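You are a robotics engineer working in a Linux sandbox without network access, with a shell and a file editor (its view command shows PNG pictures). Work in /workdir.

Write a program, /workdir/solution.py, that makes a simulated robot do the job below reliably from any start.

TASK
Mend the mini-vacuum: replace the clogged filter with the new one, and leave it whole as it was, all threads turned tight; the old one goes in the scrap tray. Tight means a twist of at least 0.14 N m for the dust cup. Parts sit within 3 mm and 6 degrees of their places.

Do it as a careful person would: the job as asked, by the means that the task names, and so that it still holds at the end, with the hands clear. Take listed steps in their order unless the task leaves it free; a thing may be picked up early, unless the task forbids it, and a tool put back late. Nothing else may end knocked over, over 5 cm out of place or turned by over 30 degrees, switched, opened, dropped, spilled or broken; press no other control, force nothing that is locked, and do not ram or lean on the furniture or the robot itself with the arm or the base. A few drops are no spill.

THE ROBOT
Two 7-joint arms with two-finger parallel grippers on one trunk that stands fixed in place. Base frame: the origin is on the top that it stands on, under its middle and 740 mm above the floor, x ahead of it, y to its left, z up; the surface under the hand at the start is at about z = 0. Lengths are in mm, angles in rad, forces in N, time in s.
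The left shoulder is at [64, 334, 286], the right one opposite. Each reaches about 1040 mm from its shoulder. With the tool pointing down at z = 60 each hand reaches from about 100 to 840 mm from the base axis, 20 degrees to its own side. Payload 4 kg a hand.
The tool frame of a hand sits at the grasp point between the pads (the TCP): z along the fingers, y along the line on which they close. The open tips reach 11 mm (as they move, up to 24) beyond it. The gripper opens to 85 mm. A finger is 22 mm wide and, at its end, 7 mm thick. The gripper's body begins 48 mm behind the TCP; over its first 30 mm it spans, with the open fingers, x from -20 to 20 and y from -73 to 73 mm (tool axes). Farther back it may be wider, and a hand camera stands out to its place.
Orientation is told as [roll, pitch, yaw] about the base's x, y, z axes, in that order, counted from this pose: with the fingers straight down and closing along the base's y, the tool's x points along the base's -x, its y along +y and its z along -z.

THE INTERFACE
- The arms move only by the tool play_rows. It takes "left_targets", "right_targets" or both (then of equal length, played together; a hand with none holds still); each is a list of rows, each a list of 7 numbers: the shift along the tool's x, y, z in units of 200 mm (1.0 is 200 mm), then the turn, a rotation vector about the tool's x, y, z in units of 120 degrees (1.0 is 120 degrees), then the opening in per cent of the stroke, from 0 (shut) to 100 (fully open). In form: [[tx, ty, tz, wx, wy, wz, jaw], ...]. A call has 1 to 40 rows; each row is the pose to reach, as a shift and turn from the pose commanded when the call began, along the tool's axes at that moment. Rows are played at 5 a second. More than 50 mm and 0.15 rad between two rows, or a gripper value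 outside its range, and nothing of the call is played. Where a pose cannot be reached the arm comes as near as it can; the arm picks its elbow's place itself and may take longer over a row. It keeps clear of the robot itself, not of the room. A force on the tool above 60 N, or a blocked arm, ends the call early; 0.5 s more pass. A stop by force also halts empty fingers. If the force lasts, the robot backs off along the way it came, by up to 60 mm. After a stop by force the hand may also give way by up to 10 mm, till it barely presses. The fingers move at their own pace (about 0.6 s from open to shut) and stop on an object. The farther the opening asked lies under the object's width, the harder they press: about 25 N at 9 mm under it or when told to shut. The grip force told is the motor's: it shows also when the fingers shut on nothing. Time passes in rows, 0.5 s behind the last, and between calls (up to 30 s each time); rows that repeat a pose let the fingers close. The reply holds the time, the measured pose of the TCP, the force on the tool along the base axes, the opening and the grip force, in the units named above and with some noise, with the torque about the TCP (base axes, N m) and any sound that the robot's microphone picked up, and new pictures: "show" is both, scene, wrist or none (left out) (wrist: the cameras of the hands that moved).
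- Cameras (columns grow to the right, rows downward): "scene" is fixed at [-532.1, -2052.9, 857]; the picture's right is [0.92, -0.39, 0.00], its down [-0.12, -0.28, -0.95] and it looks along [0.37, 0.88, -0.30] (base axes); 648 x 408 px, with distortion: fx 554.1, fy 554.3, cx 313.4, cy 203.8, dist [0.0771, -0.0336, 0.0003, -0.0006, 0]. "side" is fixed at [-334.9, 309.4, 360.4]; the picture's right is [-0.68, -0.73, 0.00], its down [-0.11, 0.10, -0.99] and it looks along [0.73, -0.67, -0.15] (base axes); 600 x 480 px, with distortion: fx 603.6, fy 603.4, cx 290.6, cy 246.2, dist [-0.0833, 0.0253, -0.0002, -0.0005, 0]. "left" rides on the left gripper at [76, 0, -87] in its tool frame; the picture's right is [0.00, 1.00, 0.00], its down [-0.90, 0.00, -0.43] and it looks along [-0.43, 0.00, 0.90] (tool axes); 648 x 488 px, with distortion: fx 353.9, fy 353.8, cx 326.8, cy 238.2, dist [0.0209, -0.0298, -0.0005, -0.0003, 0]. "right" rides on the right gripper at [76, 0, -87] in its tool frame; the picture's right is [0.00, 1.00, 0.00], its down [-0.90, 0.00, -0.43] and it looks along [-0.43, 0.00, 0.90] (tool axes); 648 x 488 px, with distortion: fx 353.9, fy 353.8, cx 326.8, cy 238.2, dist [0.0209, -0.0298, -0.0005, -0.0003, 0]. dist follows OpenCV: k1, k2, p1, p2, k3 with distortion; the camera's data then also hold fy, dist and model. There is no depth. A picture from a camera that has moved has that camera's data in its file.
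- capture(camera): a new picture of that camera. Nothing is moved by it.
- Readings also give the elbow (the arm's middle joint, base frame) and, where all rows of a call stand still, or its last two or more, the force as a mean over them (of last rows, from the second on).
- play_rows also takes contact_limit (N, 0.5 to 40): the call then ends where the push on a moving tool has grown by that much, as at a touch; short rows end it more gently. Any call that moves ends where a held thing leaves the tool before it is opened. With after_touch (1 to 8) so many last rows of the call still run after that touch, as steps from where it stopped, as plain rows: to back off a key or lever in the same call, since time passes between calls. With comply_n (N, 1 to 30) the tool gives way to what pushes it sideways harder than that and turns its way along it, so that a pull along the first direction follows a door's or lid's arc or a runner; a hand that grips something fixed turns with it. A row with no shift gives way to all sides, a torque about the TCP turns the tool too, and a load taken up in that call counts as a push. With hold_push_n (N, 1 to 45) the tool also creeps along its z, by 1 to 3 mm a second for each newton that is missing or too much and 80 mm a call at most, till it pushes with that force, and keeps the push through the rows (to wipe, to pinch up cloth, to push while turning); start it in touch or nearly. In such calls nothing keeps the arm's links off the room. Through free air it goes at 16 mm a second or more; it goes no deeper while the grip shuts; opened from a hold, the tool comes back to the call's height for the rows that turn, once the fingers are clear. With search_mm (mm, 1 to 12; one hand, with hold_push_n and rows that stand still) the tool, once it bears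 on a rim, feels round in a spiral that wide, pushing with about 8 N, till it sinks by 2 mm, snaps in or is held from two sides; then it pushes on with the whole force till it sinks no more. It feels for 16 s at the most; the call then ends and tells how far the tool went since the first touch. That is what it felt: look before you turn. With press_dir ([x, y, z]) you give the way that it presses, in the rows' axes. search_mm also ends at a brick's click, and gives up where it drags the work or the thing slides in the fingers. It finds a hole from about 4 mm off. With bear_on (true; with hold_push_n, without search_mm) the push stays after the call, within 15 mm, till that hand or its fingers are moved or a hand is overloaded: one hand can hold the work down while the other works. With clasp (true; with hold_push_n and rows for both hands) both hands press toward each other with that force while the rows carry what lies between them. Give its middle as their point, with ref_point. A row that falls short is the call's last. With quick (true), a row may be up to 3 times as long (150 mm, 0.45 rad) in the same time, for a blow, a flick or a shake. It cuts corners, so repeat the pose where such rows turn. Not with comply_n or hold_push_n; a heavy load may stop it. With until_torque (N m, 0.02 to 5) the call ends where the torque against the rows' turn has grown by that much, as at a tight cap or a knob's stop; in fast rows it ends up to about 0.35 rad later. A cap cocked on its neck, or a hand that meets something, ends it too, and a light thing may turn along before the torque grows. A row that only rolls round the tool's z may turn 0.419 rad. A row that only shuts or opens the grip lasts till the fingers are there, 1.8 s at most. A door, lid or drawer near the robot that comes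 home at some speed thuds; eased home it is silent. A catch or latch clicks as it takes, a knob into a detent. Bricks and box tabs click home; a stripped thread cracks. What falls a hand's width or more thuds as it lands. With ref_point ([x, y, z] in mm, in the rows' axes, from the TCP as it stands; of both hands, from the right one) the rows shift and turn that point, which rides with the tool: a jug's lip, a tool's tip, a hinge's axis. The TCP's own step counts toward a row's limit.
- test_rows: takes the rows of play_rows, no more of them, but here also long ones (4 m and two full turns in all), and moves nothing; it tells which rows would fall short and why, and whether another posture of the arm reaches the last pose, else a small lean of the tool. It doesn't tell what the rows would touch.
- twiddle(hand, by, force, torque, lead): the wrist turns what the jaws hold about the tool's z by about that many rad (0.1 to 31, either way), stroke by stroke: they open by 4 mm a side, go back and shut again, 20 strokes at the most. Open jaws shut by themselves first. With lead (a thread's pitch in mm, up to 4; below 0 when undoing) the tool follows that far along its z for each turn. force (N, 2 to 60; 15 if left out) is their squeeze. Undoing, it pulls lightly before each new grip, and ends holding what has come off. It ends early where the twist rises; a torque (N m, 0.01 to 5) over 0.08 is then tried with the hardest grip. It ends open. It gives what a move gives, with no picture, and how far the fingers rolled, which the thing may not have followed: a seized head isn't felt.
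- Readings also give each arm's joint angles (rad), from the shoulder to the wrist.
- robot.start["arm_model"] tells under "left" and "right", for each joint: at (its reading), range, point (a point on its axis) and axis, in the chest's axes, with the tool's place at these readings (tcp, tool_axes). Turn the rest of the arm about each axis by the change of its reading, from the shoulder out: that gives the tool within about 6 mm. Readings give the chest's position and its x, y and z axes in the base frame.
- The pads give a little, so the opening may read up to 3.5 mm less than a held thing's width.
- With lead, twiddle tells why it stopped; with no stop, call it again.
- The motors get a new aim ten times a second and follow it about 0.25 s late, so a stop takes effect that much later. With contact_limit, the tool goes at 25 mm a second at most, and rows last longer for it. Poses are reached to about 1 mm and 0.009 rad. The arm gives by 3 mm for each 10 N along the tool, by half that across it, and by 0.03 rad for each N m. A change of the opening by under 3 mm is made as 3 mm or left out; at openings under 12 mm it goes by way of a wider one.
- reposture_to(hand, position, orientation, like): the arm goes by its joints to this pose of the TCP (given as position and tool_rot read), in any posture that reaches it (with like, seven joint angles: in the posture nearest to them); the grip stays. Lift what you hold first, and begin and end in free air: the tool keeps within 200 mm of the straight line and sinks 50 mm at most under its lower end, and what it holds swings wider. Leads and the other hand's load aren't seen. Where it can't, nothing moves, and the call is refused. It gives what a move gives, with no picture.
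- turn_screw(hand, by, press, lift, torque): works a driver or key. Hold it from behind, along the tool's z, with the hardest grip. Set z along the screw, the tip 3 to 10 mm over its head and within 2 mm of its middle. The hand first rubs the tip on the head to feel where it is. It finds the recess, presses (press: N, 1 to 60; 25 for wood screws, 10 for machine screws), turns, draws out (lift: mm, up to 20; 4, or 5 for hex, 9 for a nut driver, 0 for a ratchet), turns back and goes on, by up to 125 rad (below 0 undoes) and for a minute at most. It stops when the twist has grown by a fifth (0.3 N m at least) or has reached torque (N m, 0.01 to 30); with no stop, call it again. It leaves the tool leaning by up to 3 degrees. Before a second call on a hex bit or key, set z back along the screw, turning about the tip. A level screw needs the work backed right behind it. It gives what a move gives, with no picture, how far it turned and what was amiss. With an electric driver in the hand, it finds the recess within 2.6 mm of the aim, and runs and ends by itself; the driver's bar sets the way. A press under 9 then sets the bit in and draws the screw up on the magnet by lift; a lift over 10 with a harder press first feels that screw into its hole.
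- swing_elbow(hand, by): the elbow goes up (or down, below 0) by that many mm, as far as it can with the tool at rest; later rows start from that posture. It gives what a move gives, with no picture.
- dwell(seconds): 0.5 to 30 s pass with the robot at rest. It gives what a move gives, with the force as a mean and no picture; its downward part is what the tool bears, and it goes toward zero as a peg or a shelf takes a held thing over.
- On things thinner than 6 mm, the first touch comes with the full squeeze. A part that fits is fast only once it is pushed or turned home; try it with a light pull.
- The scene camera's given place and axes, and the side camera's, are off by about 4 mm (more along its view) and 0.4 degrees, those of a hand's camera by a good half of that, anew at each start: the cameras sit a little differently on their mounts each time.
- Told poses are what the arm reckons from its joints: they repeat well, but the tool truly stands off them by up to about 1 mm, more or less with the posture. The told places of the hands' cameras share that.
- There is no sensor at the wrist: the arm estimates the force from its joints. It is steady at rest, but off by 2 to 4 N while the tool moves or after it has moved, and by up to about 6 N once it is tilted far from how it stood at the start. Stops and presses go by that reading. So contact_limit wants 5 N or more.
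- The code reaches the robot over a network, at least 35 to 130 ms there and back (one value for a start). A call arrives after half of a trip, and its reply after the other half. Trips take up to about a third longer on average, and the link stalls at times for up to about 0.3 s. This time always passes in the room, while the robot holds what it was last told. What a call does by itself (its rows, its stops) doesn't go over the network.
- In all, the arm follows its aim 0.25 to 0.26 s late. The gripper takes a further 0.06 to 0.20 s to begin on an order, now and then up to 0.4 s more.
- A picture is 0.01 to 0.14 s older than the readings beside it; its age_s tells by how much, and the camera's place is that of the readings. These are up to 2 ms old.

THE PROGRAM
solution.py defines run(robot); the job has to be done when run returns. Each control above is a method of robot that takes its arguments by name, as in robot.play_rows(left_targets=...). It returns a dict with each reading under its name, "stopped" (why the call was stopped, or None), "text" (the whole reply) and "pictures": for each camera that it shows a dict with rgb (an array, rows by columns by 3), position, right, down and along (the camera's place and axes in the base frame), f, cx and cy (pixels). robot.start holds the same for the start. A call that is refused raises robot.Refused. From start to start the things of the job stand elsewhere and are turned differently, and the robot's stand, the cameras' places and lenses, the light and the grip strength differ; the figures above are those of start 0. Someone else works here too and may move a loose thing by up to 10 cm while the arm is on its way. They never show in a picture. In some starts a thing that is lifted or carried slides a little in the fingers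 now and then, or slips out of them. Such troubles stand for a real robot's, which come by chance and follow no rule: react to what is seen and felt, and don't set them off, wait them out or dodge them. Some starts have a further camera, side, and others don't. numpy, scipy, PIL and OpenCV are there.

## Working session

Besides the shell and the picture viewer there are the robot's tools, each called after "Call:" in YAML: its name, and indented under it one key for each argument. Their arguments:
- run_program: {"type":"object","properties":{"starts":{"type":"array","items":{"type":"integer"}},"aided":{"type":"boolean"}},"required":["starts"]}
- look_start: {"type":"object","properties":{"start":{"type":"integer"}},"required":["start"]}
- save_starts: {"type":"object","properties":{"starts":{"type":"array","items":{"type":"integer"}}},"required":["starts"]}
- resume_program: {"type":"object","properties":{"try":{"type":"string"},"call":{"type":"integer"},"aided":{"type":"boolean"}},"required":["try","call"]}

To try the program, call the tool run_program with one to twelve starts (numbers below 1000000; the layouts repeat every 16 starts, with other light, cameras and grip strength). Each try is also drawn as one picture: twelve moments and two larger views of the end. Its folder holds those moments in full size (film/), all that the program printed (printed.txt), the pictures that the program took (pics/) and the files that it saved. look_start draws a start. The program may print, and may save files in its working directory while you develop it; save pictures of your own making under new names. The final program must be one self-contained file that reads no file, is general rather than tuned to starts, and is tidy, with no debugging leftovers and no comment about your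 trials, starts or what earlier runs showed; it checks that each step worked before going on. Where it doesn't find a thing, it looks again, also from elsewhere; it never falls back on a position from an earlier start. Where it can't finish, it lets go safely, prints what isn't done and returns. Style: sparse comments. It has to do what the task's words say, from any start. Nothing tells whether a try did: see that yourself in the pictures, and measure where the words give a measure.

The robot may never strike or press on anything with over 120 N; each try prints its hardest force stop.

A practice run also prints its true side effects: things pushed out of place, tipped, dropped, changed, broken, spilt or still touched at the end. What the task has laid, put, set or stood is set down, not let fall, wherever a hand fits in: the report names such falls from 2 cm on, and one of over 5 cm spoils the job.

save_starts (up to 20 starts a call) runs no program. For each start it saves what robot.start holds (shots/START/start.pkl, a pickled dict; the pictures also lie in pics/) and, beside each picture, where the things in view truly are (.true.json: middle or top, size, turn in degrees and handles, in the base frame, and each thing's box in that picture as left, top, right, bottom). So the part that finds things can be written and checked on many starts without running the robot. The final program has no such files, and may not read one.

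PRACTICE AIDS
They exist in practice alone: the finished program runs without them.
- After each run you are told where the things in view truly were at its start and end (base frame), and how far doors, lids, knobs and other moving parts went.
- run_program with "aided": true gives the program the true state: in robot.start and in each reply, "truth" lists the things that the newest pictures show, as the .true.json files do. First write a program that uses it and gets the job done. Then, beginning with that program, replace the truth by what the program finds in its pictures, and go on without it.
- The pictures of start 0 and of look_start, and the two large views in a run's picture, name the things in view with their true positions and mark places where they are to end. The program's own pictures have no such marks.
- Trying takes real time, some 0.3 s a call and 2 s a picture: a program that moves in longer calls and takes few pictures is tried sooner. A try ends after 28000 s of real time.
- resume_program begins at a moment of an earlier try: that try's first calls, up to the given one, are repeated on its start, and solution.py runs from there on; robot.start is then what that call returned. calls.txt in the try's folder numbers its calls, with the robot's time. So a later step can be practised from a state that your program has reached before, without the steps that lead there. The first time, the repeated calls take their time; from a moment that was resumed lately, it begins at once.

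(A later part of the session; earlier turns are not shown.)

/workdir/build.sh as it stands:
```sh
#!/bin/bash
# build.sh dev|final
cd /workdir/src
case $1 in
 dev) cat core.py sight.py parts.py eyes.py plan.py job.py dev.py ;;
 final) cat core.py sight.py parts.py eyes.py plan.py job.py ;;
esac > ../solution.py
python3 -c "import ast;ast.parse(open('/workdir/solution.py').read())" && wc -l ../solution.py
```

```bash
cd /workdir && sed -n 340,660p src/job.py; cat src/dev.py
```

```text
        # A cup that has reached the neck may have caught its thread; lifted, it would take the motor unit along.
        return right.pose[2] - home[2] < (15 if part is self.cup else 3.5)

    def round_out(self, centre):
        """The grip squashes the empty sleeve. Let out on the filter's cap, it takes the cap in and then stays round."""
        right = self.right
        rest = self.upright_at(centre + SET_BACK * level(right.aim[3])[:2], FILTER_TOP)
        right.move(raised(rest, 8), step=8, rest=1)
        right.trim(raised(rest, 8))
        right.move(raised(rest, -1.5), step=1.5, contact_limit=5)
        self.check_held()
        right.play(np.array([right.aim] * 5), LIGHT_GRIP)
        right.move(raised(right.aim, -2.5), step=1)
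        right.grip(0)
        self.check_held()

    def hook(self, centre, side):
        """Poses that put the round sleeve over the filter's cap at a slant, which centres it, and straighten it."""
        ahead = level(self.right.aim[3])[:2]
        return np.array([self.upright_at(centre + side * out * ahead, FILTER_TOP + up, side * lean)
                         for out, up, lean in HOOK])

    def hook_on(self, centre):
        right, hooks = self.right, np.array([self.hook(centre, side) for side in (1, -1)])
        clear, *way = hooks[np.argmin(self.rate_on_stand(self.sleeve, hooks[:, 0]))]
        right.move(clear, step=8, turn=0.08, rest=1)
        right.trim(clear)
        right.move(*way, step=2.5, turn=0.05, contact_limit=8)
        self.check_held()

    def hook_further(self, centre):
        """Go on with a sleeve that has tipped and caught the cap by its low side; pulled off, it drags the filter."""
        right, sleeve = self.right, self.sleeve
        way = self.hook(centre, np.copysign(1, sleeve.axis @ level(right.aim[3])))[2:]
        caught = right.opening >= LIGHT_GRIP and sleeve.foot[2] - sleeve.radius * sleeve.lean < FILTER_TOP - 2
        if not (caught and np.isfinite(self.rate_on_stand(sleeve, way)).all()):
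            return False
        right.move(*way, step=2.5, turn=0.05, contact_limit=8)
        self.check_held()
        return True

    def over_cap(self):
        sleeve = self.sleeve
        self.watch_held()
        highest = sleeve.foot[2] + sleeve.radius * sleeve.lean
        return self.right.opening >= LIGHT_GRIP and sleeve.lean < 0.2 and highest < FILTER_TOP - 1

    def slip_over(self, centre):
        """Get the sleeve's mouth over the filter's cap, see that it is, and slide it down."""
        right, sleeve = self.right, self.sleeve
        if right.opening < LIGHT_GRIP:
            self.round_out(centre)
        else:
            self.hook_on(centre)
        if not (self.over_cap() or self.hook_further(centre) and self.over_cap()):
            return False
        home = self.upright_at(centre, sleeve.seat)
        right.move(self.upright_at(centre, sleeve.foot[2]), step=2, turn=0.05)
        right.move(raised(home, max(NECK + 1 - tip_height(home, right.opening), -1)), step=4, contact_limit=8)
        self.check_held()
        return right.pose[2] - home[2] < 32

    def fit_on(self):
        part = self.held
        for _ in range(3):
            poses, cost = self.placings(part, STAND, self.in_hand)
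            if part is self.cup:
                # Begun at this heading, the thread's fixed length ends with the nozzle pointing as it did.
                cost = cost + 20 * abs(wrap(part.spin + poses[:, 3] - THREAD))
            self.go_above(poses, cost, sighting=True)
            entry, seat = self.sight_seat(self.watch_held())
            if self.slip_over(seat) if part is self.sleeve else self.insert(entry, seat):
                break
            self.rise()
            self.watch_held()
        else:
            raise Trouble(f"the {part.name} does not go home")
        self.let_go()
        part.foot, part.axis = np.r_[seat, part.seat], UP
        self.locate(part, [self.eyes.look()], 0 if part is self.cup else 9)

    def put(self, place):
        part = self.held
        planned = self.go_above(*self.placings(part, place, self.in_hand))
        foot, axis = planned[:3] + axes(planned) @ self.in_hand[0], axes(planned) @ self.in_hand[1]
        lean, spot = slant(self.in_hand) - planned[4], (foot + part.length / 2 * axis) * [1, 1, 0]
        view = self.watch_held()
        if place == TRAY:
            self.tray = self.eyes.check_tray(view, self.tray, part.solids())
            if self.tray is None:
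                raise Trouble("the scrap tray is not where it was")
        pose = carrying(foot[None], planned[3:4], self.in_hand, lean)[0]
        free = place == TRAY or self.eyes.still_bare(view, spot, part.radius + 2, part.solids())
        if not (free and self.lower(pose)):
            self.taken_spots.append(cylinder(spot, 20, 60))
            raise Trouble(f"something is in the way of the {part.name}")
        self.let_go()
        if abs(axis[2]) > 0.9:
            foot, axis = foot - part.radius * abs(np.sin(lean)) * UP, np.sign(axis[2]) * UP
        part.foot, part.axis = foot, axis
        self.locate(part, [self.eyes.look()])

    def set_aside(self):
        self.rise()
        for place in ASIDE[:-1]:
            with suppress(NoWay):
                return self.put(place)
        return self.put(ASIDE[-1])

    def advance(self, part, goal):
        """Take a part to its goal, or a step toward it; one that has fallen there is set down anew, if it can be."""
        step = self.next_step(part, goal)
        if step is None and part.place == goal:
            part.fallen = False
            return
        if step is None:
            part, step = self.blocker(part, goal)
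        place, *grip = step
        if part.place == TABLE and place in ASIDE:
            self.awkward_spots.append(part.middle)
        self.grasp(part, lambda: self.choose_grasp(part, place, *grip), *grip)
        self.lift()
        if place == STAND:
            self.fit_on()
        else:
            self.put(place)

    def recover(self, trouble):
        """After a mishap, get the right hand clear; gives up after many."""
        self.mishaps.append(str(trouble))
        if isinstance(trouble, Stranded) or len(self.mishaps) > 12 or self.mishaps.count(str(trouble)) > 4:
            raise trouble
        print(f"Trying again: {trouble}.")
        if not self.held and self.gate:
            self.right.grip(self.gape)
        try:
            self.rise()
        except Trouble as further:
            self.recover(further)

    def arrange(self, *goals):
        """Bring parts to their places in this order, going back to any that turns out not to be there."""
        for _ in range(len(goals) + 20):
            try:
                if self.tray is None:
                    self.seek_tray()
                if self.held:
                    self.set_aside()
                self.release_motor()
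                lost = [part for part in self.parts if part.place is None]
                pending = [(part, place) for part, place in goals
                           if part.place != place or place == TRAY and part.fallen]
                if lost:
                    self.seek(lost[0])
                elif pending:
                    self.advance(*pending[0])
                else:
                    return
            except Trouble as trouble:
                self.recover(trouble)
        raise Stranded("the parts do not stay where they are put")

    # ---- the thread

    def wound(self, roll):
        """Poses on the cup in which the last joint stands near this angle."""
        poses, cost = self.grasps(self.cup, self.cup.gape)
        return poses, np.where(np.isinf(cost), np.inf, abs(self.right.posture(poses)[4] - roll))

    def take_cup(self, roll):
        """Hold the motor unit and grip the cup on it."""
        self.hold_motor()
        self.grasp(self.cup, lambda: self.wound(roll), self.cup.gape)
        self.in_hand = self.in_hand[0], -UP

    def twist(self, angle, pitch, **options):
        """Turn the held cup about its axis, stroke by stroke; returns the angle turned."""
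        cup, right, way, turned = self.cup, self.right, np.sign(angle), 0.0

        def helix(by, pitch):
            angles = np.linspace(0, by, int(abs(by) / 0.14) + 2)[1:]
            feet = cup.foot + angles[:, None] * pitch / (2 * np.pi) * UP
            return carrying(feet, right.aim[3] + angles, self.in_hand)

        while abs(angle - turned) > DEG:
            begin, room = right.aim[3], 2.7 - way * right.posture(right.aim)[4]
            if room < min(1, abs(angle - turned)):
                right.grip(68)
                right.play(helix(-way * min(5.4 - room, abs(angle - turned) + 1), 0))
                right.grip(CUP_GRIP)
                cup.spin += begin - right.aim[3]
                continue
            stop = right.play(helix(way * min(room, abs(angle - turned)), pitch), **options)
            turned += right.aim[3] - begin
            cup.foot = cup.foot + (right.aim[3] - begin) * pitch / (2 * np.pi) * UP
            if stop:
                break
        return turned

    def unscrew(self):
        """Ends with the cup free in the right hand, or fallen from it."""
        cup, angle = self.cup, THREAD + 50 * DEG
        while True:
            try:
                self.take_cup(-2.6)
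                angle = max(angle - self.twist(angle, PITCH), np.pi)
                cup.seat = CUP_SEAT + PITCH * TURNS
                if not self.comes_free():
                    self.let_go()
                    self.settle(cup, np.r_[self.stand, cup.seat], UP)
                    raise Trouble("the dust cup is still on its thread")
                self.rise()
                self.watch_held()
                return
            except Trouble as trouble:
                self.recover(trouble)
                self.release_motor()
                if cup.place is None:
                    self.seek(cup)
                if cup.place != STAND:
                    return

    def screw_on(self):
        """Returns whether the thread ran its length and came tight."""
        cup, right = self.cup, self.right
        self.take_cup(2.6)
        cup.foot = cup.foot - UP
        turned = -self.twist(45 * DEG - THREAD, PITCH, until_torque=0.3)
        reply = right.call("twiddle", by=14, force=25, lead=PITCH, torque=TORQUE)
        turned += reply["fingers rolled"]
        self.let_go()
        cup.seat, cup.spin = CUP_SEAT, 0.0
        self.settle(cup, np.r_[self.stand, cup.seat], UP)
        return "rose to the torque" in (reply["stopped"] or "") and turned > THREAD - 90 * DEG

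    def close_up(self):
        cup = self.cup
        while True:
            self.arrange(*[(part, STAND) for part in (self.new, self.sleeve, self.shroud, cup)])
            try:
                came_tight = self.screw_on()
                self.release_motor()
                views = self.overview(self.stand) or [self.eyes.look()]
                self.locate(cup, views, 6)
                self.tight = came_tight and cup.place == STAND
                if self.tight:
                    return views
                self.settle(cup, np.r_[self.stand, cup.seat], UP)
                self.recover(Trouble("the dust cup has not come down tight"))
                self.unscrew()
            except Trouble as trouble:
                self.recover(trouble)

    # ---- the job

    def mend(self):
        cup, shroud, sleeve, old, new = self.parts
        self.ready_left()
        self.survey()
        self.unscrew()
        self.arrange((cup, TABLE), (shroud, TABLE), (sleeve, TABLE), (old, TRAY))
        views = self.close_up()
        self.nozzle_off = not self.eyes.shows(views, cup.foot + (cup.length - 6) * UP, "dark")
        try:
            self.locate(old, views)
        except Trouble as trouble:
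            self.recover(trouble)
        self.arrange((old, TRAY))
        if self.undone():
            raise Stranded("the vacuum is not whole")

    def empty_right(self):
        with suppress(Exception):
            if self.held:
                self.set_aside()
        if self.held:
            self.right.move(raised(self.right.aim, 20 - self.right.aim[2]), step=4, contact_limit=6)
            self.let_go()

    def clear_right(self):
        if self.gate:
            self.right.grip(self.gape)
        self.gate = 330
        self.rise()

    def retire(self):
        """Leave both hands empty, open and clear; a step that fails does not keep the others from being tried."""
        for step in (self.empty_right, self.clear_right, self.release_motor):
            with suppress(Exception):
                step()

    def undone(self):
        missing = [f"the {part.name} is not in its seat" for part in (self.new, self.sleeve, self.shroud, self.cup)
                   if part.place != STAND]
        if not self.tight:
            missing.append("the dust cup has not been turned tight")
        if self.nozzle_off:
            missing.append("the nozzle is not on the dust cup")
        if self.old.place != TRAY:
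            missing.append("the clogged filter is not in the scrap tray")
        return missing


def run(robot):
    job = Job(robot)
    try:
        job.mend()
        print("Done: the new filter is in, the dust cup is tight and the old filter is in the scrap tray.")
    except Exception as trouble:
        print(f"Stopped, because {trouble}.")
        print(f"Not done: {'; '.join(job.undone()) or 'the last check'}.")
    job.retire()


# ---------------- dev shim
import json as _json, time as _time, traceback as _tb, sys as _sys, os as _os
DROPS=False
_f1=lambda v:' '.join(f'{x:.1f}' for x in v); _f2=lambda v:' '.join(f'{x:.2f}' for x in v)
class _Log:
    def __init__(s, robot):
        s._r=robot; s.start=robot.start; s.Refused=robot.Refused; s.n=0; s.shots={}; s.was={}; s.t=0; s.job=None; s.drop=None; s.takes=0
    def __getattr__(s, name):
        f=getattr(s._r,name)
        def g(**kw):
            who=[]; fr=_sys._getframe(1)
            while fr is not None and len(who)<12:
                if fr.f_code.co_name not in('play','move','call','g','w','run','shot','look','<listcomp>','<lambda>','can_follow','<module>','_run') and fr.f_code.co_filename==_sys._getframe(0).f_code.co_filename: who.append(fr.f_code.co_name)
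                fr=fr.f_back
            who='<'.join(who[:2])
            if s.drop and name=='play_rows' and 'right_targets' in kw and s.job.held and s.job.held.name.startswith(s.drop[0][0]) and s.takes>=s.drop[0][1] and who.startswith(s.drop[0][2]):
                rows=kw['right_targets']; k=max(1,int(len(rows)*s.drop[0][3])); s.drop.pop(0); print('INJECTED drop at row',k,'of',len(rows),who)
                f(right_targets=[r[:6]+[r[6] if i<k-1 else 100] for i,r in enumerate(rows[:k+1])]); s.n+=2
                r=f(right_targets=[[0,0,0,0,0,0,rows[0][6]]]*2); r['stopped']='the held thing left the tool'
            else:
                try: r=f(**kw)
                except s.Refused as e:
                    print(f'REFUSED {name} {who}: {e}'); raise
                s.n+=1
            if name=='capture':
                s.shots[s.n]={'who':who,'truth':r.get('truth'),'cam':kw['camera'],'reply':s.last,'error':list(s.job.eyes.error)}
                ch=[]
                for t in r.get('truth') or []:
                    if 'centre' not in t: continue
                    o=s.was.get(t['name']); s.was[t['name']]=t
                    if o is not None and (np.abs(np.subtract(o['centre'],t['centre'])).max()>1.5 or abs(o.get('tilt',0)-t.get('tilt',0))>1) and 'cloth' not in t['name'] and ('nozzle' not in t['name'] or t.get('tilt',0)>3):
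                        ch.append(f"{t['name']} {[int(x) for x in t['centre']]} y{t['yaw']:.0f} t{t.get('tilt')}")
                print(f'{s.n} PIC#{len(s.shots)-1} {who}', '; '.join(ch))
            elif name=='test_rows':
                if 'fall short' in r['text']: print(f"{s.n} test {who}: {r['text'][:200]}")
            else:
                h=kw.get('hand') or ('left' if 'left_targets' in kw else 'right'); s.t=r['t']
                s.last={k:v for k,v in r.items() if k.startswith(('left_','right_'))}
                if name=='twiddle': print('   keys',[k for k in r if not k.startswith(('left_','right_'))])
                extra=[x for x in r['text'].split('\n') if not x.startswith(('left_','right_','chest','t:')) and 'joints allow' not in x]
                print(f"{s.n} t{r['t']:.0f} {h[0].upper()} {'' if name=='play_rows' else name} {who} p[{_f1(r[h+'_position'])}] r[{_f2(r[h+'_tool_rot'])}] F[{_f1(r[h+'_ft_force'])}] o{r[h+'_opening']} ff{r[h+'_finger_force']} q7 {r[h+'_joint angles'][6]:.1f}", *[x.replace('the force on the tool changed by as much as was asked','TOUCH').split('; the commanded pose')[0] for x in extra])
            return r
        return g
_L=None; _scores=[]
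def _spy(owner,name,after):
    f=owner[name] if isinstance(owner,dict) else getattr(owner,name)
    def w(*a,**k):
        n=len(_scores); r=None
        try: r=f(*a,**k); return r
        finally:
            try: after(a,r,_scores[n:])
            except Exception as e: print('   spy',name,repr(e))
    owner.__setitem__(name,w) if isinstance(owner,dict) else setattr(owner,name,w)
def _err(p):
    t=_L.was.get(p.name)
    if p.foot is None: return 'none'
    o=f'{p.place} at[{_f1(p.foot)}]'+(f' ax[{_f2(p.axis)}]' if p.axis[2]<.9999 else '')
    if t is None: return o
    return o+f" err[{_f1(p.foot+p.axis*(50 if p.nozzle else p.height/2)-t['centre'])}] t{t['tilt']}"
_spy(globals(),'fit',lambda a,r,s:_scores.append(r[2]))
_spy(globals(),'search',lambda a,r,s:print('   search',len(a[2]),f'{r[2]:.2f}',r[0] is not None and _f1(r[0])+' | '+_f2(r[1])))
_spy(Eyes,'calibrate',lambda a,r,s:print(f'   calib {r:.2f}',_f1(a[0].error*[1,1,1,57.3,57.3,57.3]),_f1(a[2].foot)))
_spy(Job,'locate',lambda a,r,s:print('   locate',a[1].name,_f2(s),_err(a[1])))
_spy(Job,'find',lambda a,r,s:print('   find',a[1].name,r,_err(a[1])))
_spy(Job,'watch_held',lambda a,r,s:print('   held',a[0].held and a[0].held.name,_f2(s),f'in[{_f1(a[0].in_hand[0])}] slant{slant(a[0].in_hand)/DEG:.1f}',a[0].held and _err(a[0].held)))
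_spy(Job,'sight_seat',lambda a,r,s:print('   seat',_f2(s),r and _f1(r[1]),r and _f1(r[0]-r[1])))
for _n in('insert','slip_over'): _spy(Job,_n,lambda a,r,s:print('   insert',a[0].held and a[0].held.name,r,'off',a[0].held and _f1(a[0].right.pose[:3]+a[0].right.rotation@a[0].in_hand[0]-np.r_[a[-1],a[0].held.seat])))
_spy(Job,'lower',lambda a,r,s:print('   lower',r,'off',_f1(a[0].right.pose[:3]-a[1][:3])))
_spy(Job,'twist',lambda a,r,s:print(f'   twist {a[1]/DEG:.0f} -> {r/DEG:.0f}'))
_spy(Job,'grasp',lambda a,r,s:setattr(_L,'takes',_L.takes+1))
def _mend(s,f=Job.mend):
    try: f(s)
    except Exception: _tb.print_exc(file=_sys.stdout); raise
Job.mend=_mend
_spy(Job,'__init__',lambda a,r,s:setattr(_L,'job',a[0]))
_run=run
def run(robot):
    global _L
    _L=L=_Log(robot); t0=_time.time(); c0=_time.process_time(); out=_sys.stdout; _sys.stdout=open('log.txt','w',1); err=''
    if DROPS:
        dice=np.random.default_rng(); L.drop=DROPS(dice); print('   plan',L.drop)
    try: _run(L)
    except Exception as e:
        _tb.print_exc(file=_sys.stdout); err=repr(e)[:150]
    _json.dump(L.shots,open('shots.json','w')); _json.dump([x.tolist() for x in L.job.eyes.mount],open('mount.json','w'))
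    _sys.stdout.close(); _sys.stdout=out
    said=[x.strip().replace('Trying again: ','')[:70] for x in open('log.txt') if x.startswith(('Try','Stop','Done','INJ'))]
    print(f'calls {L.n} sim {L.t:.0f} real {_time.time()-t0:.0f} cpu {_time.process_time()-c0:.0f}',err,' | '.join(x[:5] if x[:4]=='Done' else x for x in [x for x in said[:-5] if x[:3]=='INJ']+said[-5:]))
```

```bash
cd /workdir && cp -r src view/src_055 && (timeout 500 python3 tools/fake.py 0 5 2>&1 | tail -15 | cut -c1-220); ./build.sh dev
```

```text
0 [230.0, -200.0] 6s T347  t:dus66 p:dus12 t:dus63 p:dus(136,-44)144 t:mes-144 p:mes(122,82)-108 t:foa-144 p:foa(-60,96)-90 t:clo-144/10 p:clo(44,-144)168/10 t:new(-86,-163)162/40 p:new-144/40 t:foa(-60,96)-102 p:foa-144
5 [280.0, -200.0] 6s T353  t:dus60 p:dus5 t:dus56 p:dus(136,-44)144 t:mes-150 p:mes(122,82)-108 t:foa-150 p:foa(-60,96)-90 t:clo-150 p:clo(97,-164)-144 t:new(-115,-36)-90/30 p:new-156/30 t:foa(-60,96)-102 p:foa-150 t:mes
1833 ../solution.py
```

Call:
run_program:
  starts: [557,600,601,602,603,604,605,606,607,608,609,610]

```text
start 557: the program ran to its end; ended at 411 s after 230 calls; force stops 0; side effects: none; picture: runs/055_start557/film.png
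truly, at the start (base frame, mm): vacuum motor unit middle [280.0, -250.0, 69.0], turned -90.0 degrees; new filter middle [340.0, -195.0, 30.0], turned -22.0 degrees; dust cup middle [280.0, -250.0, 168.0], turned -90.0 degrees; crevice nozzle middle [280.0, -250.0, 227.0], turned -90.0 degrees; scrap top [411.0, -343.0, 4.0], turned -88.0 degrees; blue spray head middle [360.0, -41.0, 56.0], turned -90.0 degrees; green spray head middle [435.0, -41.0, 56.0], turned -90.0 degrees; yellow spray head middle [285.0, -41.0, 56.0], turned -90.0 degrees; mophead leaflet middle [389.0, -710.0, 133.0], turned -90.0 degrees; swivel post middle [170.0, -500.0, 28.0], turned 0.0 degrees; scrap tray middle [411.0, -343.0, 15.0], turned -88.0 degrees; peg board middle [360.0, -45.0, 26.0], turned -90.0 degrees; dosing cup middle [205.0, -55.0, 28.0], turned -90.0 degrees
truly, at the end (base frame, mm): vacuum motor unit middle [281.0, -250.0, 69.0], turned -89.0 degrees; new filter middle [281.0, -249.0, 140.0], turned -11.0 degrees; dust cup middle [281.0, -250.0, 168.0], turned -90.0 degrees; crevice nozzle middle [281.0, -250.0, 227.0], turned -90.0 degrees; clogged filter middle [411.0, -340.0, 34.0], turned -132.0 degrees; scrap top [411.0, -343.0, 4.0], turned -88.0 degrees; yellow spray head middle [285.0, -41.0, 56.0], turned -90.0 degrees; sprayer leaflet middle [619.0, 200.0, 133.0], turned -90.0 degrees; blue spray head middle [360.0, -41.0, 56.0], turned -90.0 degrees; dosing cup middle [205.0, -55.0, 28.0], turned -90.0 degrees; green spray head middle [435.0, -41.0, 56.0], turned -90.0 degrees; green screw collar middle [205.0, 20.0, 18.0], turned -90.0 degrees; peg board middle [360.0, -45.0, 26.0], turned -90.0 degrees; scrap tray middle [411.0, -343.0, 15.0],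 turned -88.0 degrees
calls 230 sim 411 real 783 cpu 32  Done:

start 600: the program ran to its end; ended at 430 s after 234 calls; force stops 0; side effects: none; picture: runs/055_start600/film.png
truly, at the start (base frame, mm): vacuum motor unit middle [230.0, -200.0, 69.0], turned -90.0 degrees; new filter middle [335.0, -217.0, 30.0], turned 131.0 degrees; dust cup middle [230.0, -200.0, 168.0], turned -90.0 degrees; crevice nozzle middle [230.0, -200.0, 227.0], turned -90.0 degrees; scrap top [249.0, -347.0, 4.0], turned -158.0 degrees; green spray head middle [385.0, 9.0, 56.0], turned -90.0 degrees; mophead leaflet middle [339.0, -660.0, 133.0], turned -90.0 degrees; blue spray head middle [310.0, 9.0, 56.0], turned -90.0 degrees; vacuum leaflet middle [561.0, -213.0, 133.0], turned -90.0 degrees; yellow spray head middle [235.0, 9.0, 56.0], turned -90.0 degrees; peg board middle [310.0, 5.0, 26.0], turned -90.0 degrees; sprayer leaflet middle [569.0, 250.0, 133.0], turned -90.0 degrees; scrap tray middle [249.0, -347.0, 15.0], turned -158.0 degrees
truly, at the end (base frame, mm): vacuum motor unit middle [231.0, -199.0, 69.0], turned -92.0 degrees; new filter middle [231.0, -199.0, 140.0], turned 155.0 degrees; dust cup middle [231.0, -199.0, 168.0], turned -92.0 degrees; crevice nozzle middle [231.0, -199.0, 227.0], turned -92.0 degrees; clogged filter middle [251.0, -345.0, 34.0], turned -102.0 degrees; scrap top [249.0, -347.0, 4.0], turned -158.0 degrees; sprayer leaflet middle [569.0, 250.0, 133.0], turned -90.0 degrees; yellow spray head middle [235.0, 9.0, 56.0], turned -90.0 degrees; dosing cup middle [155.0, -5.0, 28.0], turned -90.0 degrees; blue spray head middle [310.0, 9.0, 56.0], turned -90.0 degrees; scrap tray middle [249.0, -347.0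, 15.0], turned -158.0 degrees; green spray head middle [385.0, 9.0, 56.0], turned -90.0 degrees; green screw collar middle [155.0, 70.0, 18.0], turned -90.0 degrees; peg board middle [310.0, 5.0, 26.0], turned -90.0 degrees; swivel post middle [120.0, -450.0, 28.0], turned 0.0 degrees
calls 234 sim 430 real 817 cpu 30  Done:

start 601: the program ran to its end; ended at 407 s after 227 calls; force stops 0; side effects: none; picture: runs/055_start601/film.png
truly, at the start (base frame, mm): vacuum motor unit middle [230.0, -200.0, 69.0], turned -90.0 degrees; new filter middle [309.0, -181.0, 30.0], turned -3.0 degrees; dust cup middle [230.0, -200.0, 168.0], turned -90.0 degrees; crevice nozzle middle [230.0, -200.0, 227.0], turned -90.0 degrees; scrap top [278.0, -351.0, 4.0], turned -124.0 degrees; mophead leaflet middle [339.0, -660.0, 133.0], turned -90.0 degrees; green spray head middle [385.0, 9.0, 56.0], turned -90.0 degrees; blue spray head middle [310.0, 9.0, 56.0], turned -90.0 degrees; yellow spray head middle [235.0, 9.0, 56.0], turned -90.0 degrees; scrap tray middle [278.0, -351.0, 15.0], turned -124.0 degrees; peg board middle [310.0, 5.0, 26.0], turned -90.0 degrees; vacuum leaflet middle [546.0, -222.0, 133.0], turned -91.0 degrees
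truly, at the end (base frame, mm): vacuum motor unit middle [229.0, -200.0, 69.0], turned -90.0 degrees; new filter middle [230.0, -200.0, 140.0], turned -20.0 degrees; dust cup middle [229.0, -200.0, 168.0], turned -90.0 degrees; crevice nozzle middle [229.0, -200.0, 227.0], turned -90.0 degrees; clogged filter middle [278.0, -350.0, 34.0], turned -138.0 degrees; scrap top [278.0, -351.0, 4.0], turned -124.0 degrees; sprayer leaflet middle [569.0, 250.0, 133.0], turned -90.0 degrees; yellow spray head middle [235.0, 9.0, 56.0], turned -90.0 degrees; dosing cup middle [155.0, -5.0, 28.0], turned -90.0 degrees; blue spray head middle [310.0, 9.0, 56.0], turned -90.0 degrees; scrap tray middle [278.0, -351.0, 15.0], turned -124.0 degrees; green spray head middle [385.0, 9.0, 56.0], turned -90.0 degrees; green screw collar middle [155.0, 70.0, 18.0], turned -90.0 degrees; peg board middle [310.0, 5.0, 26.0], turned -90.0 degrees; swivel post middle [120.0, -450.0, 28.0], turned 0.0 degrees
calls 227 sim 407 real 782 cpu 34  Done:

start 602: the program ran to its end; ended at 455 s after 238 calls; force stops 0; side effects: none; picture: runs/055_start602/film.png
truly, at the start (base frame, mm): vacuum motor unit middle [330.0, -300.0, 69.0], turned -90.0 degrees; new filter middle [331.0, -404.0, 30.0], turned 163.0 degrees; dust cup middle [330.0, -300.0, 168.0], turned -90.0 degrees; crevice nozzle middle [330.0, -300.0, 227.0], turned -90.0 degrees; scrap top [183.0, -433.0, 4.0], turned -106.0 degrees; swivel post middle [220.0, -550.0, 28.0], turned 0.0 degrees; yellow spray head middle [335.0, -91.0, 56.0], turned -90.0 degrees; blue spray head middle [410.0, -91.0, 56.0], turned -90.0 degrees; mophead leaflet middle [439.0, -760.0, 133.0], turned -90.0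 degrees; green spray head middle [485.0, -91.0, 56.0], turned -90.0 degrees; scrap tray middle [183.0, -433.0, 15.0], turned -106.0 degrees; cloth gripper middle [140.0, -550.0, 8.0], turned -90.0 degrees; dosing cup middle [255.0, -105.0, 28.0], turned -90.0 degrees; peg board middle [410.0, -95.0, 26.0], turned -90.0 degrees; vacuum leaflet middle [649.0, -313.0, 133.0], turned -96.0 degrees; green screw collar middle [255.0, -30.0, 18.0], turned -90.0 degrees
truly, at the end (base frame, mm): vacuum motor unit middle [330.0, -299.0, 69.0], turned -90.0 degrees; new filter middle [330.0, -300.0, 140.0], turned -135.0 degrees; dust cup middle [330.0, -299.0, 168.0], turned -90.0 degrees; crevice nozzle middle [330.0, -299.0, 227.0], turned -90.0 degrees; clogged filter middle [185.0, -432.0, 34.0], turned -133.0 degrees; scrap top [183.0, -433.0, 4.0], turned -106.0 degrees; yellow spray head middle [335.0, -91.0, 56.0], turned -90.0 degrees; blue spray head middle [410.0, -91.0, 56.0], turned -90.0 degrees; dosing cup middle [255.0, -105.0, 28.0], turned -90.0 degrees; sprayer leaflet middle [669.0, 150.0, 133.0], turned -90.0 degrees; green spray head middle [485.0, -91.0, 56.0], turned -90.0 degrees; green screw collar middle [255.0, -30.0, 18.0], turned -90.0 degrees; peg board middle [410.0, -95.0, 26.0], turned -90.0 degrees; yellow bottle middle [500.0, 360.0, 61.0], turned -90.0 degrees; scrap tray middle [183.0, -433.0, 15.0], turned -106.0 degrees; green bottle middle [420.0, 360.0, 61.0], turned -90.0 degrees
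calls 238 sim 455 real 811 cpu 35  Done:

start 603: the program ran to its end; ended at 438 s after 231 calls; force stops 0; side effects: none; picture: runs/055_start603/film.png
truly, at the start (base frame, mm): vacuum motor unit middle [330.0, -250.0, 69.0], turned -90.0 degrees; new filter middle [172.0, -246.0, 30.0], turned 139.0 degrees; dust cup middle [330.0, -250.0, 168.0], turned -90.0 degrees; crevice nozzle middle [330.0, -250.0, 227.0], turned -90.0 degrees; scrap top [283.0, -381.0, 4.0], turned -100.0 degrees; yellow spray head middle [335.0, -41.0, 56.0], turned -90.0 degrees; blue spray head middle [410.0, -41.0, 56.0], turned -90.0 degrees; green spray head middle [485.0, -41.0, 56.0], turned -90.0 degrees; swivel post middle [220.0, -500.0, 28.0], turned 0.0 degrees; scrap tray middle [283.0, -381.0, 15.0], turned -100.0 degrees; dosing cup middle [255.0, -55.0, 28.0], turned -90.0 degrees; peg board middle [410.0, -45.0, 26.0], turned -90.0 degrees; mophead leaflet middle [439.0, -710.0, 133.0], turned -90.0 degrees; cloth gripper middle [140.0, -500.0, 8.0], turned -90.0 degrees; green screw collar middle [255.0, 20.0, 18.0], turned -90.0 degrees
truly, at the end (base frame, mm): vacuum motor unit middle [329.0, -249.0, 69.0], turned -88.0 degrees; new filter middle [329.0, -249.0, 140.0], turned 118.0 degrees; dust cup middle [329.0, -249.0, 168.0], turned -92.0 degrees; crevice nozzle middle [329.0, -249.0, 227.0], turned -92.0 degrees; clogged filter middle [281.0, -380.0, 34.0], turned -114.0 degrees; scrap top [283.0, -381.0, 4.0], turned -100.0 degrees; yellow spray head middle [335.0, -41.0, 56.0], turned -90.0 degrees; sprayer leaflet middle [669.0, 200.0, 133.0], turned -90.0 degrees; blue spray head middle [410.0, -41.0, 56.0], turned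 -90.0 degrees; dosing cup middle [255.0, -55.0, 28.0], turned -90.0 degrees; scrap tray middle [283.0, -381.0, 15.0], turned -100.0 degrees; green spray head middle [485.0, -41.0, 56.0], turned -90.0 degrees; green screw collar middle [255.0, 20.0, 18.0], turned -90.0 degrees; peg board middle [410.0, -45.0, 26.0], turned -90.0 degrees; yellow bottle middle [500.0, 410.0, 61.0], turned -90.0 degrees
calls 231 sim 438 real 765 cpu 32  Done:

start 604: the program ran to its end; ended at 434 s after 228 calls; force stops 0; side effects: none; picture: runs/055_start604/film.png
truly, at the start (base frame, mm): vacuum motor unit middle [330.0, -200.0, 69.0], turned -90.0 degrees; new filter middle [189.0, -360.0, 30.0], turned -156.0 degrees; dust cup middle [330.0, -200.0, 168.0], turned -90.0 degrees; crevice nozzle middle [330.0, -200.0, 227.0], turned -90.0 degrees; scrap top [299.0, -335.0, 4.0], turned -98.0 degrees; green spray head middle [485.0, 9.0, 56.0], turned -90.0 degrees; blue spray head middle [410.0, 9.0, 56.0], turned -90.0 degrees; yellow spray head middle [335.0, 9.0, 56.0], turned -90.0 degrees; peg board middle [410.0, 5.0, 26.0], turned -90.0 degrees; vacuum leaflet middle [654.0, -199.0, 133.0], turned -87.0 degrees; dosing cup middle [255.0, -5.0, 28.0], turned -90.0 degrees; green screw collar middle [255.0, 70.0, 18.0], turned -90.0 degrees; scrap tray middle [299.0, -335.0, 15.0], turned -98.0 degrees
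truly, at the end (base frame, mm): vacuum motor unit middle [331.0, -200.0, 69.0], turned -92.0 degrees; new filter middle [331.0, -200.0, 140.0], turned -123.0 degrees; dust cup middle [331.0, -200.0, 168.0], turned -89.0 degrees; crevice nozzle middle [331.0, -200.0, 227.0], turned -89.0 degrees; clogged filter middle [316.0, -336.0, 34.0], turned -120.0 degrees; scrap top [299.0, -335.0, 4.0], turned -98.0 degrees; yellow spray head middle [335.0, 9.0, 56.0], turned -90.0 degrees; sprayer leaflet middle [669.0, 250.0, 133.0], turned -90.0 degrees; blue spray head middle [410.0, 9.0, 56.0], turned -90.0 degrees; dosing cup middle [255.0, -5.0, 28.0], turned -90.0 degrees; scrap tray middle [299.0, -335.0, 15.0], turned -98.0 degrees; green spray head middle [485.0, 9.0, 56.0], turned -90.0 degrees; green screw collar middle [255.0, 70.0, 18.0], turned -90.0 degrees; peg board middle [410.0, 5.0, 26.0], turned -90.0 degrees
calls 228 sim 434 real 763 cpu 31  Done:

start 605: the program ran to its end; ended at 431 s after 234 calls; force stops 0; side effects: none; picture: runs/055_start605/film.png
truly, at the start (base frame, mm): vacuum motor unit middle [280.0, -250.0, 69.0], turned -90.0 degrees; new filter middle [340.0, -195.0, 30.0], turned -22.0 degrees; dust cup middle [280.0, -250.0, 168.0], turned -90.0 degrees; crevice nozzle middle [280.0, -250.0, 227.0], turned -90.0 degrees; scrap top [411.0, -343.0, 4.0], turned -88.0 degrees; blue spray head middle [360.0, -41.0, 56.0], turned -90.0 degrees; green spray head middle [435.0, -41.0, 56.0], turned -90.0 degrees; yellow spray head middle [285.0, -41.0, 56.0], turned -90.0 degrees; peg board middle [360.0, -45.0, 26.0], turned -90.0 degrees
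truly, at the end (base frame, mm): vacuum motor unit middle [279.0, -250.0, 69.0], turned -92.0 degrees; new filter middle [279.0, -250.0, 140.0], turned -13.0 degrees; dust cup middle [279.0, -250.0, 168.0], turned -92.0 degrees; crevice nozzle middle [279.0, -250.0, 227.0], turned -92.0 degrees; clogged filter middle [410.0, -343.0, 34.0], turned -132.0 degrees; scrap top [411.0, -343.0, 4.0], turned -88.0 degrees; yellow spray head middle [285.0, -41.0, 56.0], turned -90.0 degrees; sprayer leaflet middle [619.0, 200.0, 133.0], turned -90.0 degrees; blue spray head middle [360.0, -41.0, 56.0], turned -90.0 degrees; dosing cup middle [205.0, -55.0, 28.0], turned -90.0 degrees; green spray head middle [435.0, -41.0, 56.0], turned -90.0 degrees; green screw collar middle [205.0, 20.0, 18.0], turned -90.0 degrees; peg board middle [360.0, -45.0, 26.0], turned -90.0 degrees; scrap tray middle [411.0, -343.0, 15.0], turned -88.0 degrees
calls 234 sim 431 real 770 cpu 32  Done:

start 606: the program ran to its end; ended at 433 s after 228 calls; force stops 0; side effects: none; picture: runs/055_start606/film.png
truly, at the start (base frame, mm): vacuum motor unit middle [230.0, -200.0, 69.0], turned -90.0 degrees; new filter middle [102.0, -176.0, 30.0], turned -139.0 degrees; dust cup middle [230.0, -200.0, 168.0], turned -90.0 degrees; crevice nozzle middle [230.0, -200.0, 227.0], turned -90.0 degrees; scrap top [254.0, -326.0, 4.0], turned 166.0 degrees; light switch rocker middle [685.0, -650.0, 453.0], turned to 7.0 degrees (shut -7.0, open 7.0); mophead leaflet middle [339.0, -660.0, 133.0], turned -90.0 degrees; green spray head middle [385.0, 9.0, 56.0], turned -90.0 degrees; blue spray head middle [310.0, 9.0, 56.0], turned -90.0 degrees; yellow spray head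 middle [235.0, 9.0, 56.0], turned -90.0 degrees; vacuum leaflet middle [558.0, -307.0, 133.0], turned -93.0 degrees; peg board middle [310.0, 5.0, 26.0], turned -90.0 degrees
truly, at the end (base frame, mm): vacuum motor unit middle [229.0, -199.0, 69.0], turned -90.0 degrees; new filter middle [229.0, -199.0, 140.0], turned -179.0 degrees; dust cup middle [229.0, -199.0, 168.0], turned -96.0 degrees; crevice nozzle middle [229.0, -199.0, 227.0], turned -96.0 degrees; clogged filter middle [254.0, -324.0, 34.0], turned -82.0 degrees; scrap top [254.0, -326.0, 4.0], turned 166.0 degrees; sprayer leaflet middle [569.0, 250.0, 133.0], turned -90.0 degrees; yellow spray head middle [235.0, 9.0, 56.0], turned -90.0 degrees; dosing cup middle [155.0, -5.0, 28.0], turned -90.0 degrees; blue spray head middle [310.0, 9.0, 56.0], turned -90.0 degrees; scrap tray middle [254.0, -326.0, 15.0], turned 166.0 degrees; green spray head middle [385.0, 9.0, 56.0], turned -90.0 degrees; green screw collar middle [155.0, 70.0, 18.0], turned -90.0 degrees; peg board middle [310.0, 5.0, 26.0], turned -90.0 degrees; swivel post middle [120.0, -450.0, 28.0], turned 0.0 degrees
truly, parts that move: light switch rocker turns from -7 (shut) to 7 (open) degrees: 7 at the start, 7 to 7 on the way, 7 at the end
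calls 228 sim 433 real 785 cpu 31  Done:

start 607: the program ran to its end; ended at 417 s after 231 calls; force stops 0; side effects: none; picture: runs/055_start607/film.png
truly, at the start (base frame, mm): vacuum motor unit middle [280.0, -200.0, 69.0], turned -90.0 degrees; new filter middle [159.0, -286.0, 30.0], turned 150.0 degrees; dust cup middle [280.0, -200.0, 168.0], turned -90.0 degrees; crevice nozzle middle [280.0, -200.0, 227.0], turned -90.0 degrees; scrap top [376.0, -353.0, 4.0], turned -67.0 degrees; green spray head middle [435.0, 9.0, 56.0], turned -90.0 degrees; blue spray head middle [360.0, 9.0, 56.0], turned -90.0 degrees; yellow spray head middle [285.0, 9.0, 56.0], turned -90.0 degrees; vacuum leaflet middle [608.0, -228.0, 133.0], turned -90.0 degrees; mophead leaflet middle [389.0, -660.0, 133.0], turned -90.0 degrees; peg board middle [360.0, 5.0, 26.0], turned -90.0 degrees; light switch rocker middle [735.0, -650.0, 453.0], turned to 7.0 degrees (shut -7.0, open 7.0); scrap tray middle [376.0, -353.0, 15.0], turned -67.0 degrees; dosing cup middle [205.0, -5.0, 28.0], turned -90.0 degrees; swivel post middle [170.0, -450.0, 28.0], turned 0.0 degrees; sprayer leaflet middle [619.0, 250.0, 133.0], turned -90.0 degrees
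truly, at the end (base frame, mm): vacuum motor unit middle [280.0, -199.0, 69.0], turned -91.0 degrees; new filter middle [280.0, -200.0, 140.0], turned -167.0 degrees; dust cup middle [280.0, -199.0, 168.0], turned -89.0 degrees; crevice nozzle middle [280.0, -200.0, 227.0], turned -89.0 degrees; clogged filter middle [377.0, -353.0, 34.0], turned -121.0 degrees; scrap top [376.0, -353.0, 4.0], turned -67.0 degrees; yellow spray head middle [285.0, 9.0, 56.0], turned -90.0 degrees; sprayer leaflet middle [619.0, 250.0, 133.0], turned -90.0 degrees; dosing cup middle [205.0, -5.0, 28.0], turned -90.0 degrees; blue spray head middle [360.0, 9.0, 56.0], turned -90.0 degrees; green spray head middle [435.0, 9.0, 56.0], turned -90.0 degrees; green screw collar middle [205.0, 70.0, 18.0], turned -90.0 degrees; peg board middle [360.0, 5.0, 26.0], turned -90.0 degrees; scrap tray middle [376.0, -353.0, 15.0], turned -67.0 degrees
truly, parts that move: light switch rocker turns from -7 (shut) to 7 (open) degrees: 7 at the start, 7 to 7 on the way, 7 at the end
calls 231 sim 417 real 739 cpu 31  Done:

start 608: the program ran to its end; ended at 481 s after 255 calls; force stops 0; side effects: none; picture: runs/055_start608/film.png
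truly, at the start (base frame, mm): vacuum motor unit middle [230.0, -200.0, 69.0], turned -90.0 degrees; new filter middle [144.0, -363.0, 30.0], turned -21.0 degrees; dust cup middle [230.0, -200.0, 168.0], turned -90.0 degrees; crevice nozzle middle [230.0, -200.0, 227.0], turned -90.0 degrees; scrap top [274.0, -344.0, 4.0], turned -104.0 degrees; light switch rocker middle [685.0, -650.0, 453.0], turned to 7.0 degrees (shut -7.0, open 7.0); mophead leaflet middle [339.0, -660.0, 133.0], turned -90.0 degrees; green spray head middle [385.0, 9.0, 56.0], turned -90.0 degrees; blue spray head middle [310.0, 9.0, 56.0], turned -90.0 degrees; vacuum leaflet middle [563.0, -239.0, 133.0], turned -90.0 degrees; yellow spray head middle [235.0, 9.0, 56.0], turned -90.0 degrees; peg board middle [310.0, 5.0, 26.0], turned -90.0 degrees; sprayer leaflet middle [569.0, 250.0, 133.0], turned -90.0 degrees; scrap tray middle [274.0, -344.0, 15.0], turned -104.0 degrees
truly, at the end (base frame, mm): vacuum motor unit middle [230.0, -201.0, 69.0], turned -86.0 degrees; new filter middle [230.0, -201.0, 140.0], turned 73.0 degrees; dust cup middle [230.0, -201.0, 168.0], turned -120.0 degrees; crevice nozzle middle [230.0, -201.0, 227.0], turned -120.0 degrees; clogged filter middle [274.0, -343.0, 34.0], turned -137.0 degrees; scrap top [274.0, -344.0, 4.0], turned -104.0 degrees; sprayer leaflet middle [569.0, 250.0, 133.0], turned -90.0 degrees; yellow spray head middle [235.0, 9.0, 56.0], turned -90.0 degrees; dosing cup middle [155.0, -5.0, 28.0], turned -90.0 degrees; blue spray head middle [310.0, 9.0, 56.0], turned -90.0 degrees; scrap tray middle [274.0, -344.0, 15.0], turned -104.0 degrees; green spray head middle [385.0, 9.0, 56.0], turned -90.0 degrees; green screw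 collar middle [155.0, 70.0, 18.0], turned -90.0 degrees; peg board middle [310.0, 5.0, 26.0], turned -90.0 degrees; swivel post middle [120.0, -450.0, 28.0], turned 0.0 degrees
truly, parts that move: light switch rocker turns from -7 (shut) to 7 (open) degrees: 7 at the start, 7 to 7 on the way, 7 at the end
calls 255 sim 481 real 848 cpu 54  the dust cup slipped out of the fingers. | Done:

start 609: the program ran to its end; ended at 445 s after 230 calls; force stops 0; side effects: none; picture: runs/055_start609/film.png
truly, at the start (base frame, mm): vacuum motor unit middle [280.0, -200.0, 69.0], turned -90.0 degrees; new filter middle [310.0, -81.0, 30.0], turned -118.0 degrees; dust cup middle [280.0, -200.0, 168.0], turned -90.0 degrees; crevice nozzle middle [280.0, -200.0, 227.0], turned -90.0 degrees; scrap top [249.0, -329.0, 4.0], turned -89.0 degrees; green spray head middle [435.0, 9.0, 56.0], turned -90.0 degrees; blue spray head middle [360.0, 9.0, 56.0], turned -90.0 degrees; yellow spray head middle [285.0, 9.0, 56.0], turned -90.0 degrees; vacuum leaflet middle [605.0, -192.0, 133.0], turned -90.0 degrees; peg board middle [360.0, 5.0, 26.0], turned -90.0 degrees; sprayer leaflet middle [619.0, 250.0, 133.0], turned -90.0 degrees; mophead leaflet middle [389.0, -660.0, 133.0], turned -90.0 degrees; dosing cup middle [205.0, -5.0, 28.0], turned -90.0 degrees
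truly, at the end (base frame, mm): vacuum motor unit middle [281.0, -200.0, 69.0], turned -88.0 degrees; new filter middle [281.0, -200.0, 140.0], turned -174.0 degrees; dust cup middle [281.0, -200.0, 168.0], turned -85.0 degrees; crevice nozzle middle [281.0, -200.0, 227.0], turned -85.0 degrees; clogged filter middle [249.0, -328.0, 34.0], turned -96.0 degrees; scrap top [249.0, -329.0, 4.0], turned -89.0 degrees; yellow spray head middle [285.0, 9.0, 56.0], turned -90.0 degrees; sprayer leaflet middle [619.0, 250.0, 133.0], turned -90.0 degrees; dosing cup middle [205.0, -5.0, 28.0], turned -90.0 degrees; blue spray head middle [360.0, 9.0, 56.0], turned -90.0 degrees; scrap tray middle [249.0, -329.0, 15.0], turned -89.0 degrees; green spray head middle [435.0, 9.0, 56.0], turned -90.0 degrees; green screw collar middle [205.0, 70.0, 18.0], turned -90.0 degrees; peg board middle [360.0, 5.0, 26.0], turned -90.0 degrees
calls 230 sim 445 real 789 cpu 32  Done:

start 610: the program ran to its end; ended at 397 s after 226 calls; force stops 0; side effects: none; picture: runs/055_start610/film.png
truly, at the start (base frame, mm): vacuum motor unit middle [230.0, -200.0, 69.0], turned -90.0 degrees; new filter middle [188.0, -134.0, 30.0], turned 31.0 degrees; dust cup middle [230.0, -200.0, 168.0], turned -90.0 degrees; crevice nozzle middle [230.0, -200.0, 227.0], turned -90.0 degrees; scrap top [229.0, -348.0, 4.0], turned -94.0 degrees; green spray head middle [385.0, 9.0, 56.0], turned -90.0 degrees; vacuum leaflet middle [560.0, -232.0, 133.0], turned -90.0 degrees; blue spray head middle [310.0, 9.0, 56.0], turned -90.0 degrees; light switch rocker middle [685.0, -650.0, 453.0], turned to 7.0 degrees (shut -7.0, open 7.0); yellow spray head middle [235.0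, 9.0, 56.0], turned -90.0 degrees; peg board middle [310.0, 5.0, 26.0], turned -90.0 degrees; mophead leaflet middle [339.0, -660.0, 133.0], turned -90.0 degrees
truly, at the end (base frame, mm): vacuum motor unit middle [231.0, -200.0, 69.0], turned -89.0 degrees; new filter middle [231.0, -199.0, 140.0], turned -27.0 degrees; dust cup middle [231.0, -200.0, 168.0], turned -89.0 degrees; crevice nozzle middle [231.0, -200.0, 227.0], turned -89.0 degrees; clogged filter middle [229.0, -347.0, 34.0], turned -155.0 degrees; scrap top [229.0, -348.0, 4.0], turned -94.0 degrees; sprayer leaflet middle [569.0, 250.0, 133.0], turned -90.0 degrees; yellow spray head middle [235.0, 9.0, 56.0], turned -90.0 degrees; dosing cup middle [155.0, -5.0, 28.0], turned -90.0 degrees; blue spray head middle [310.0, 9.0, 56.0], turned -90.0 degrees; scrap tray middle [229.0, -348.0, 15.0], turned -94.0 degrees; green spray head middle [385.0, 9.0, 56.0], turned -90.0 degrees; green screw collar middle [155.0, 70.0, 18.0], turned -90.0 degrees; peg board middle [310.0, 5.0, 26.0], turned -90.0 degrees
truly, parts that move: light switch rocker turns from -7 (shut) to 7 (open) degrees: 7 at the start, 7 to 7 on the way, 7 at the end
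calls 226 sim 397 real 726 cpu 30  Done:
```

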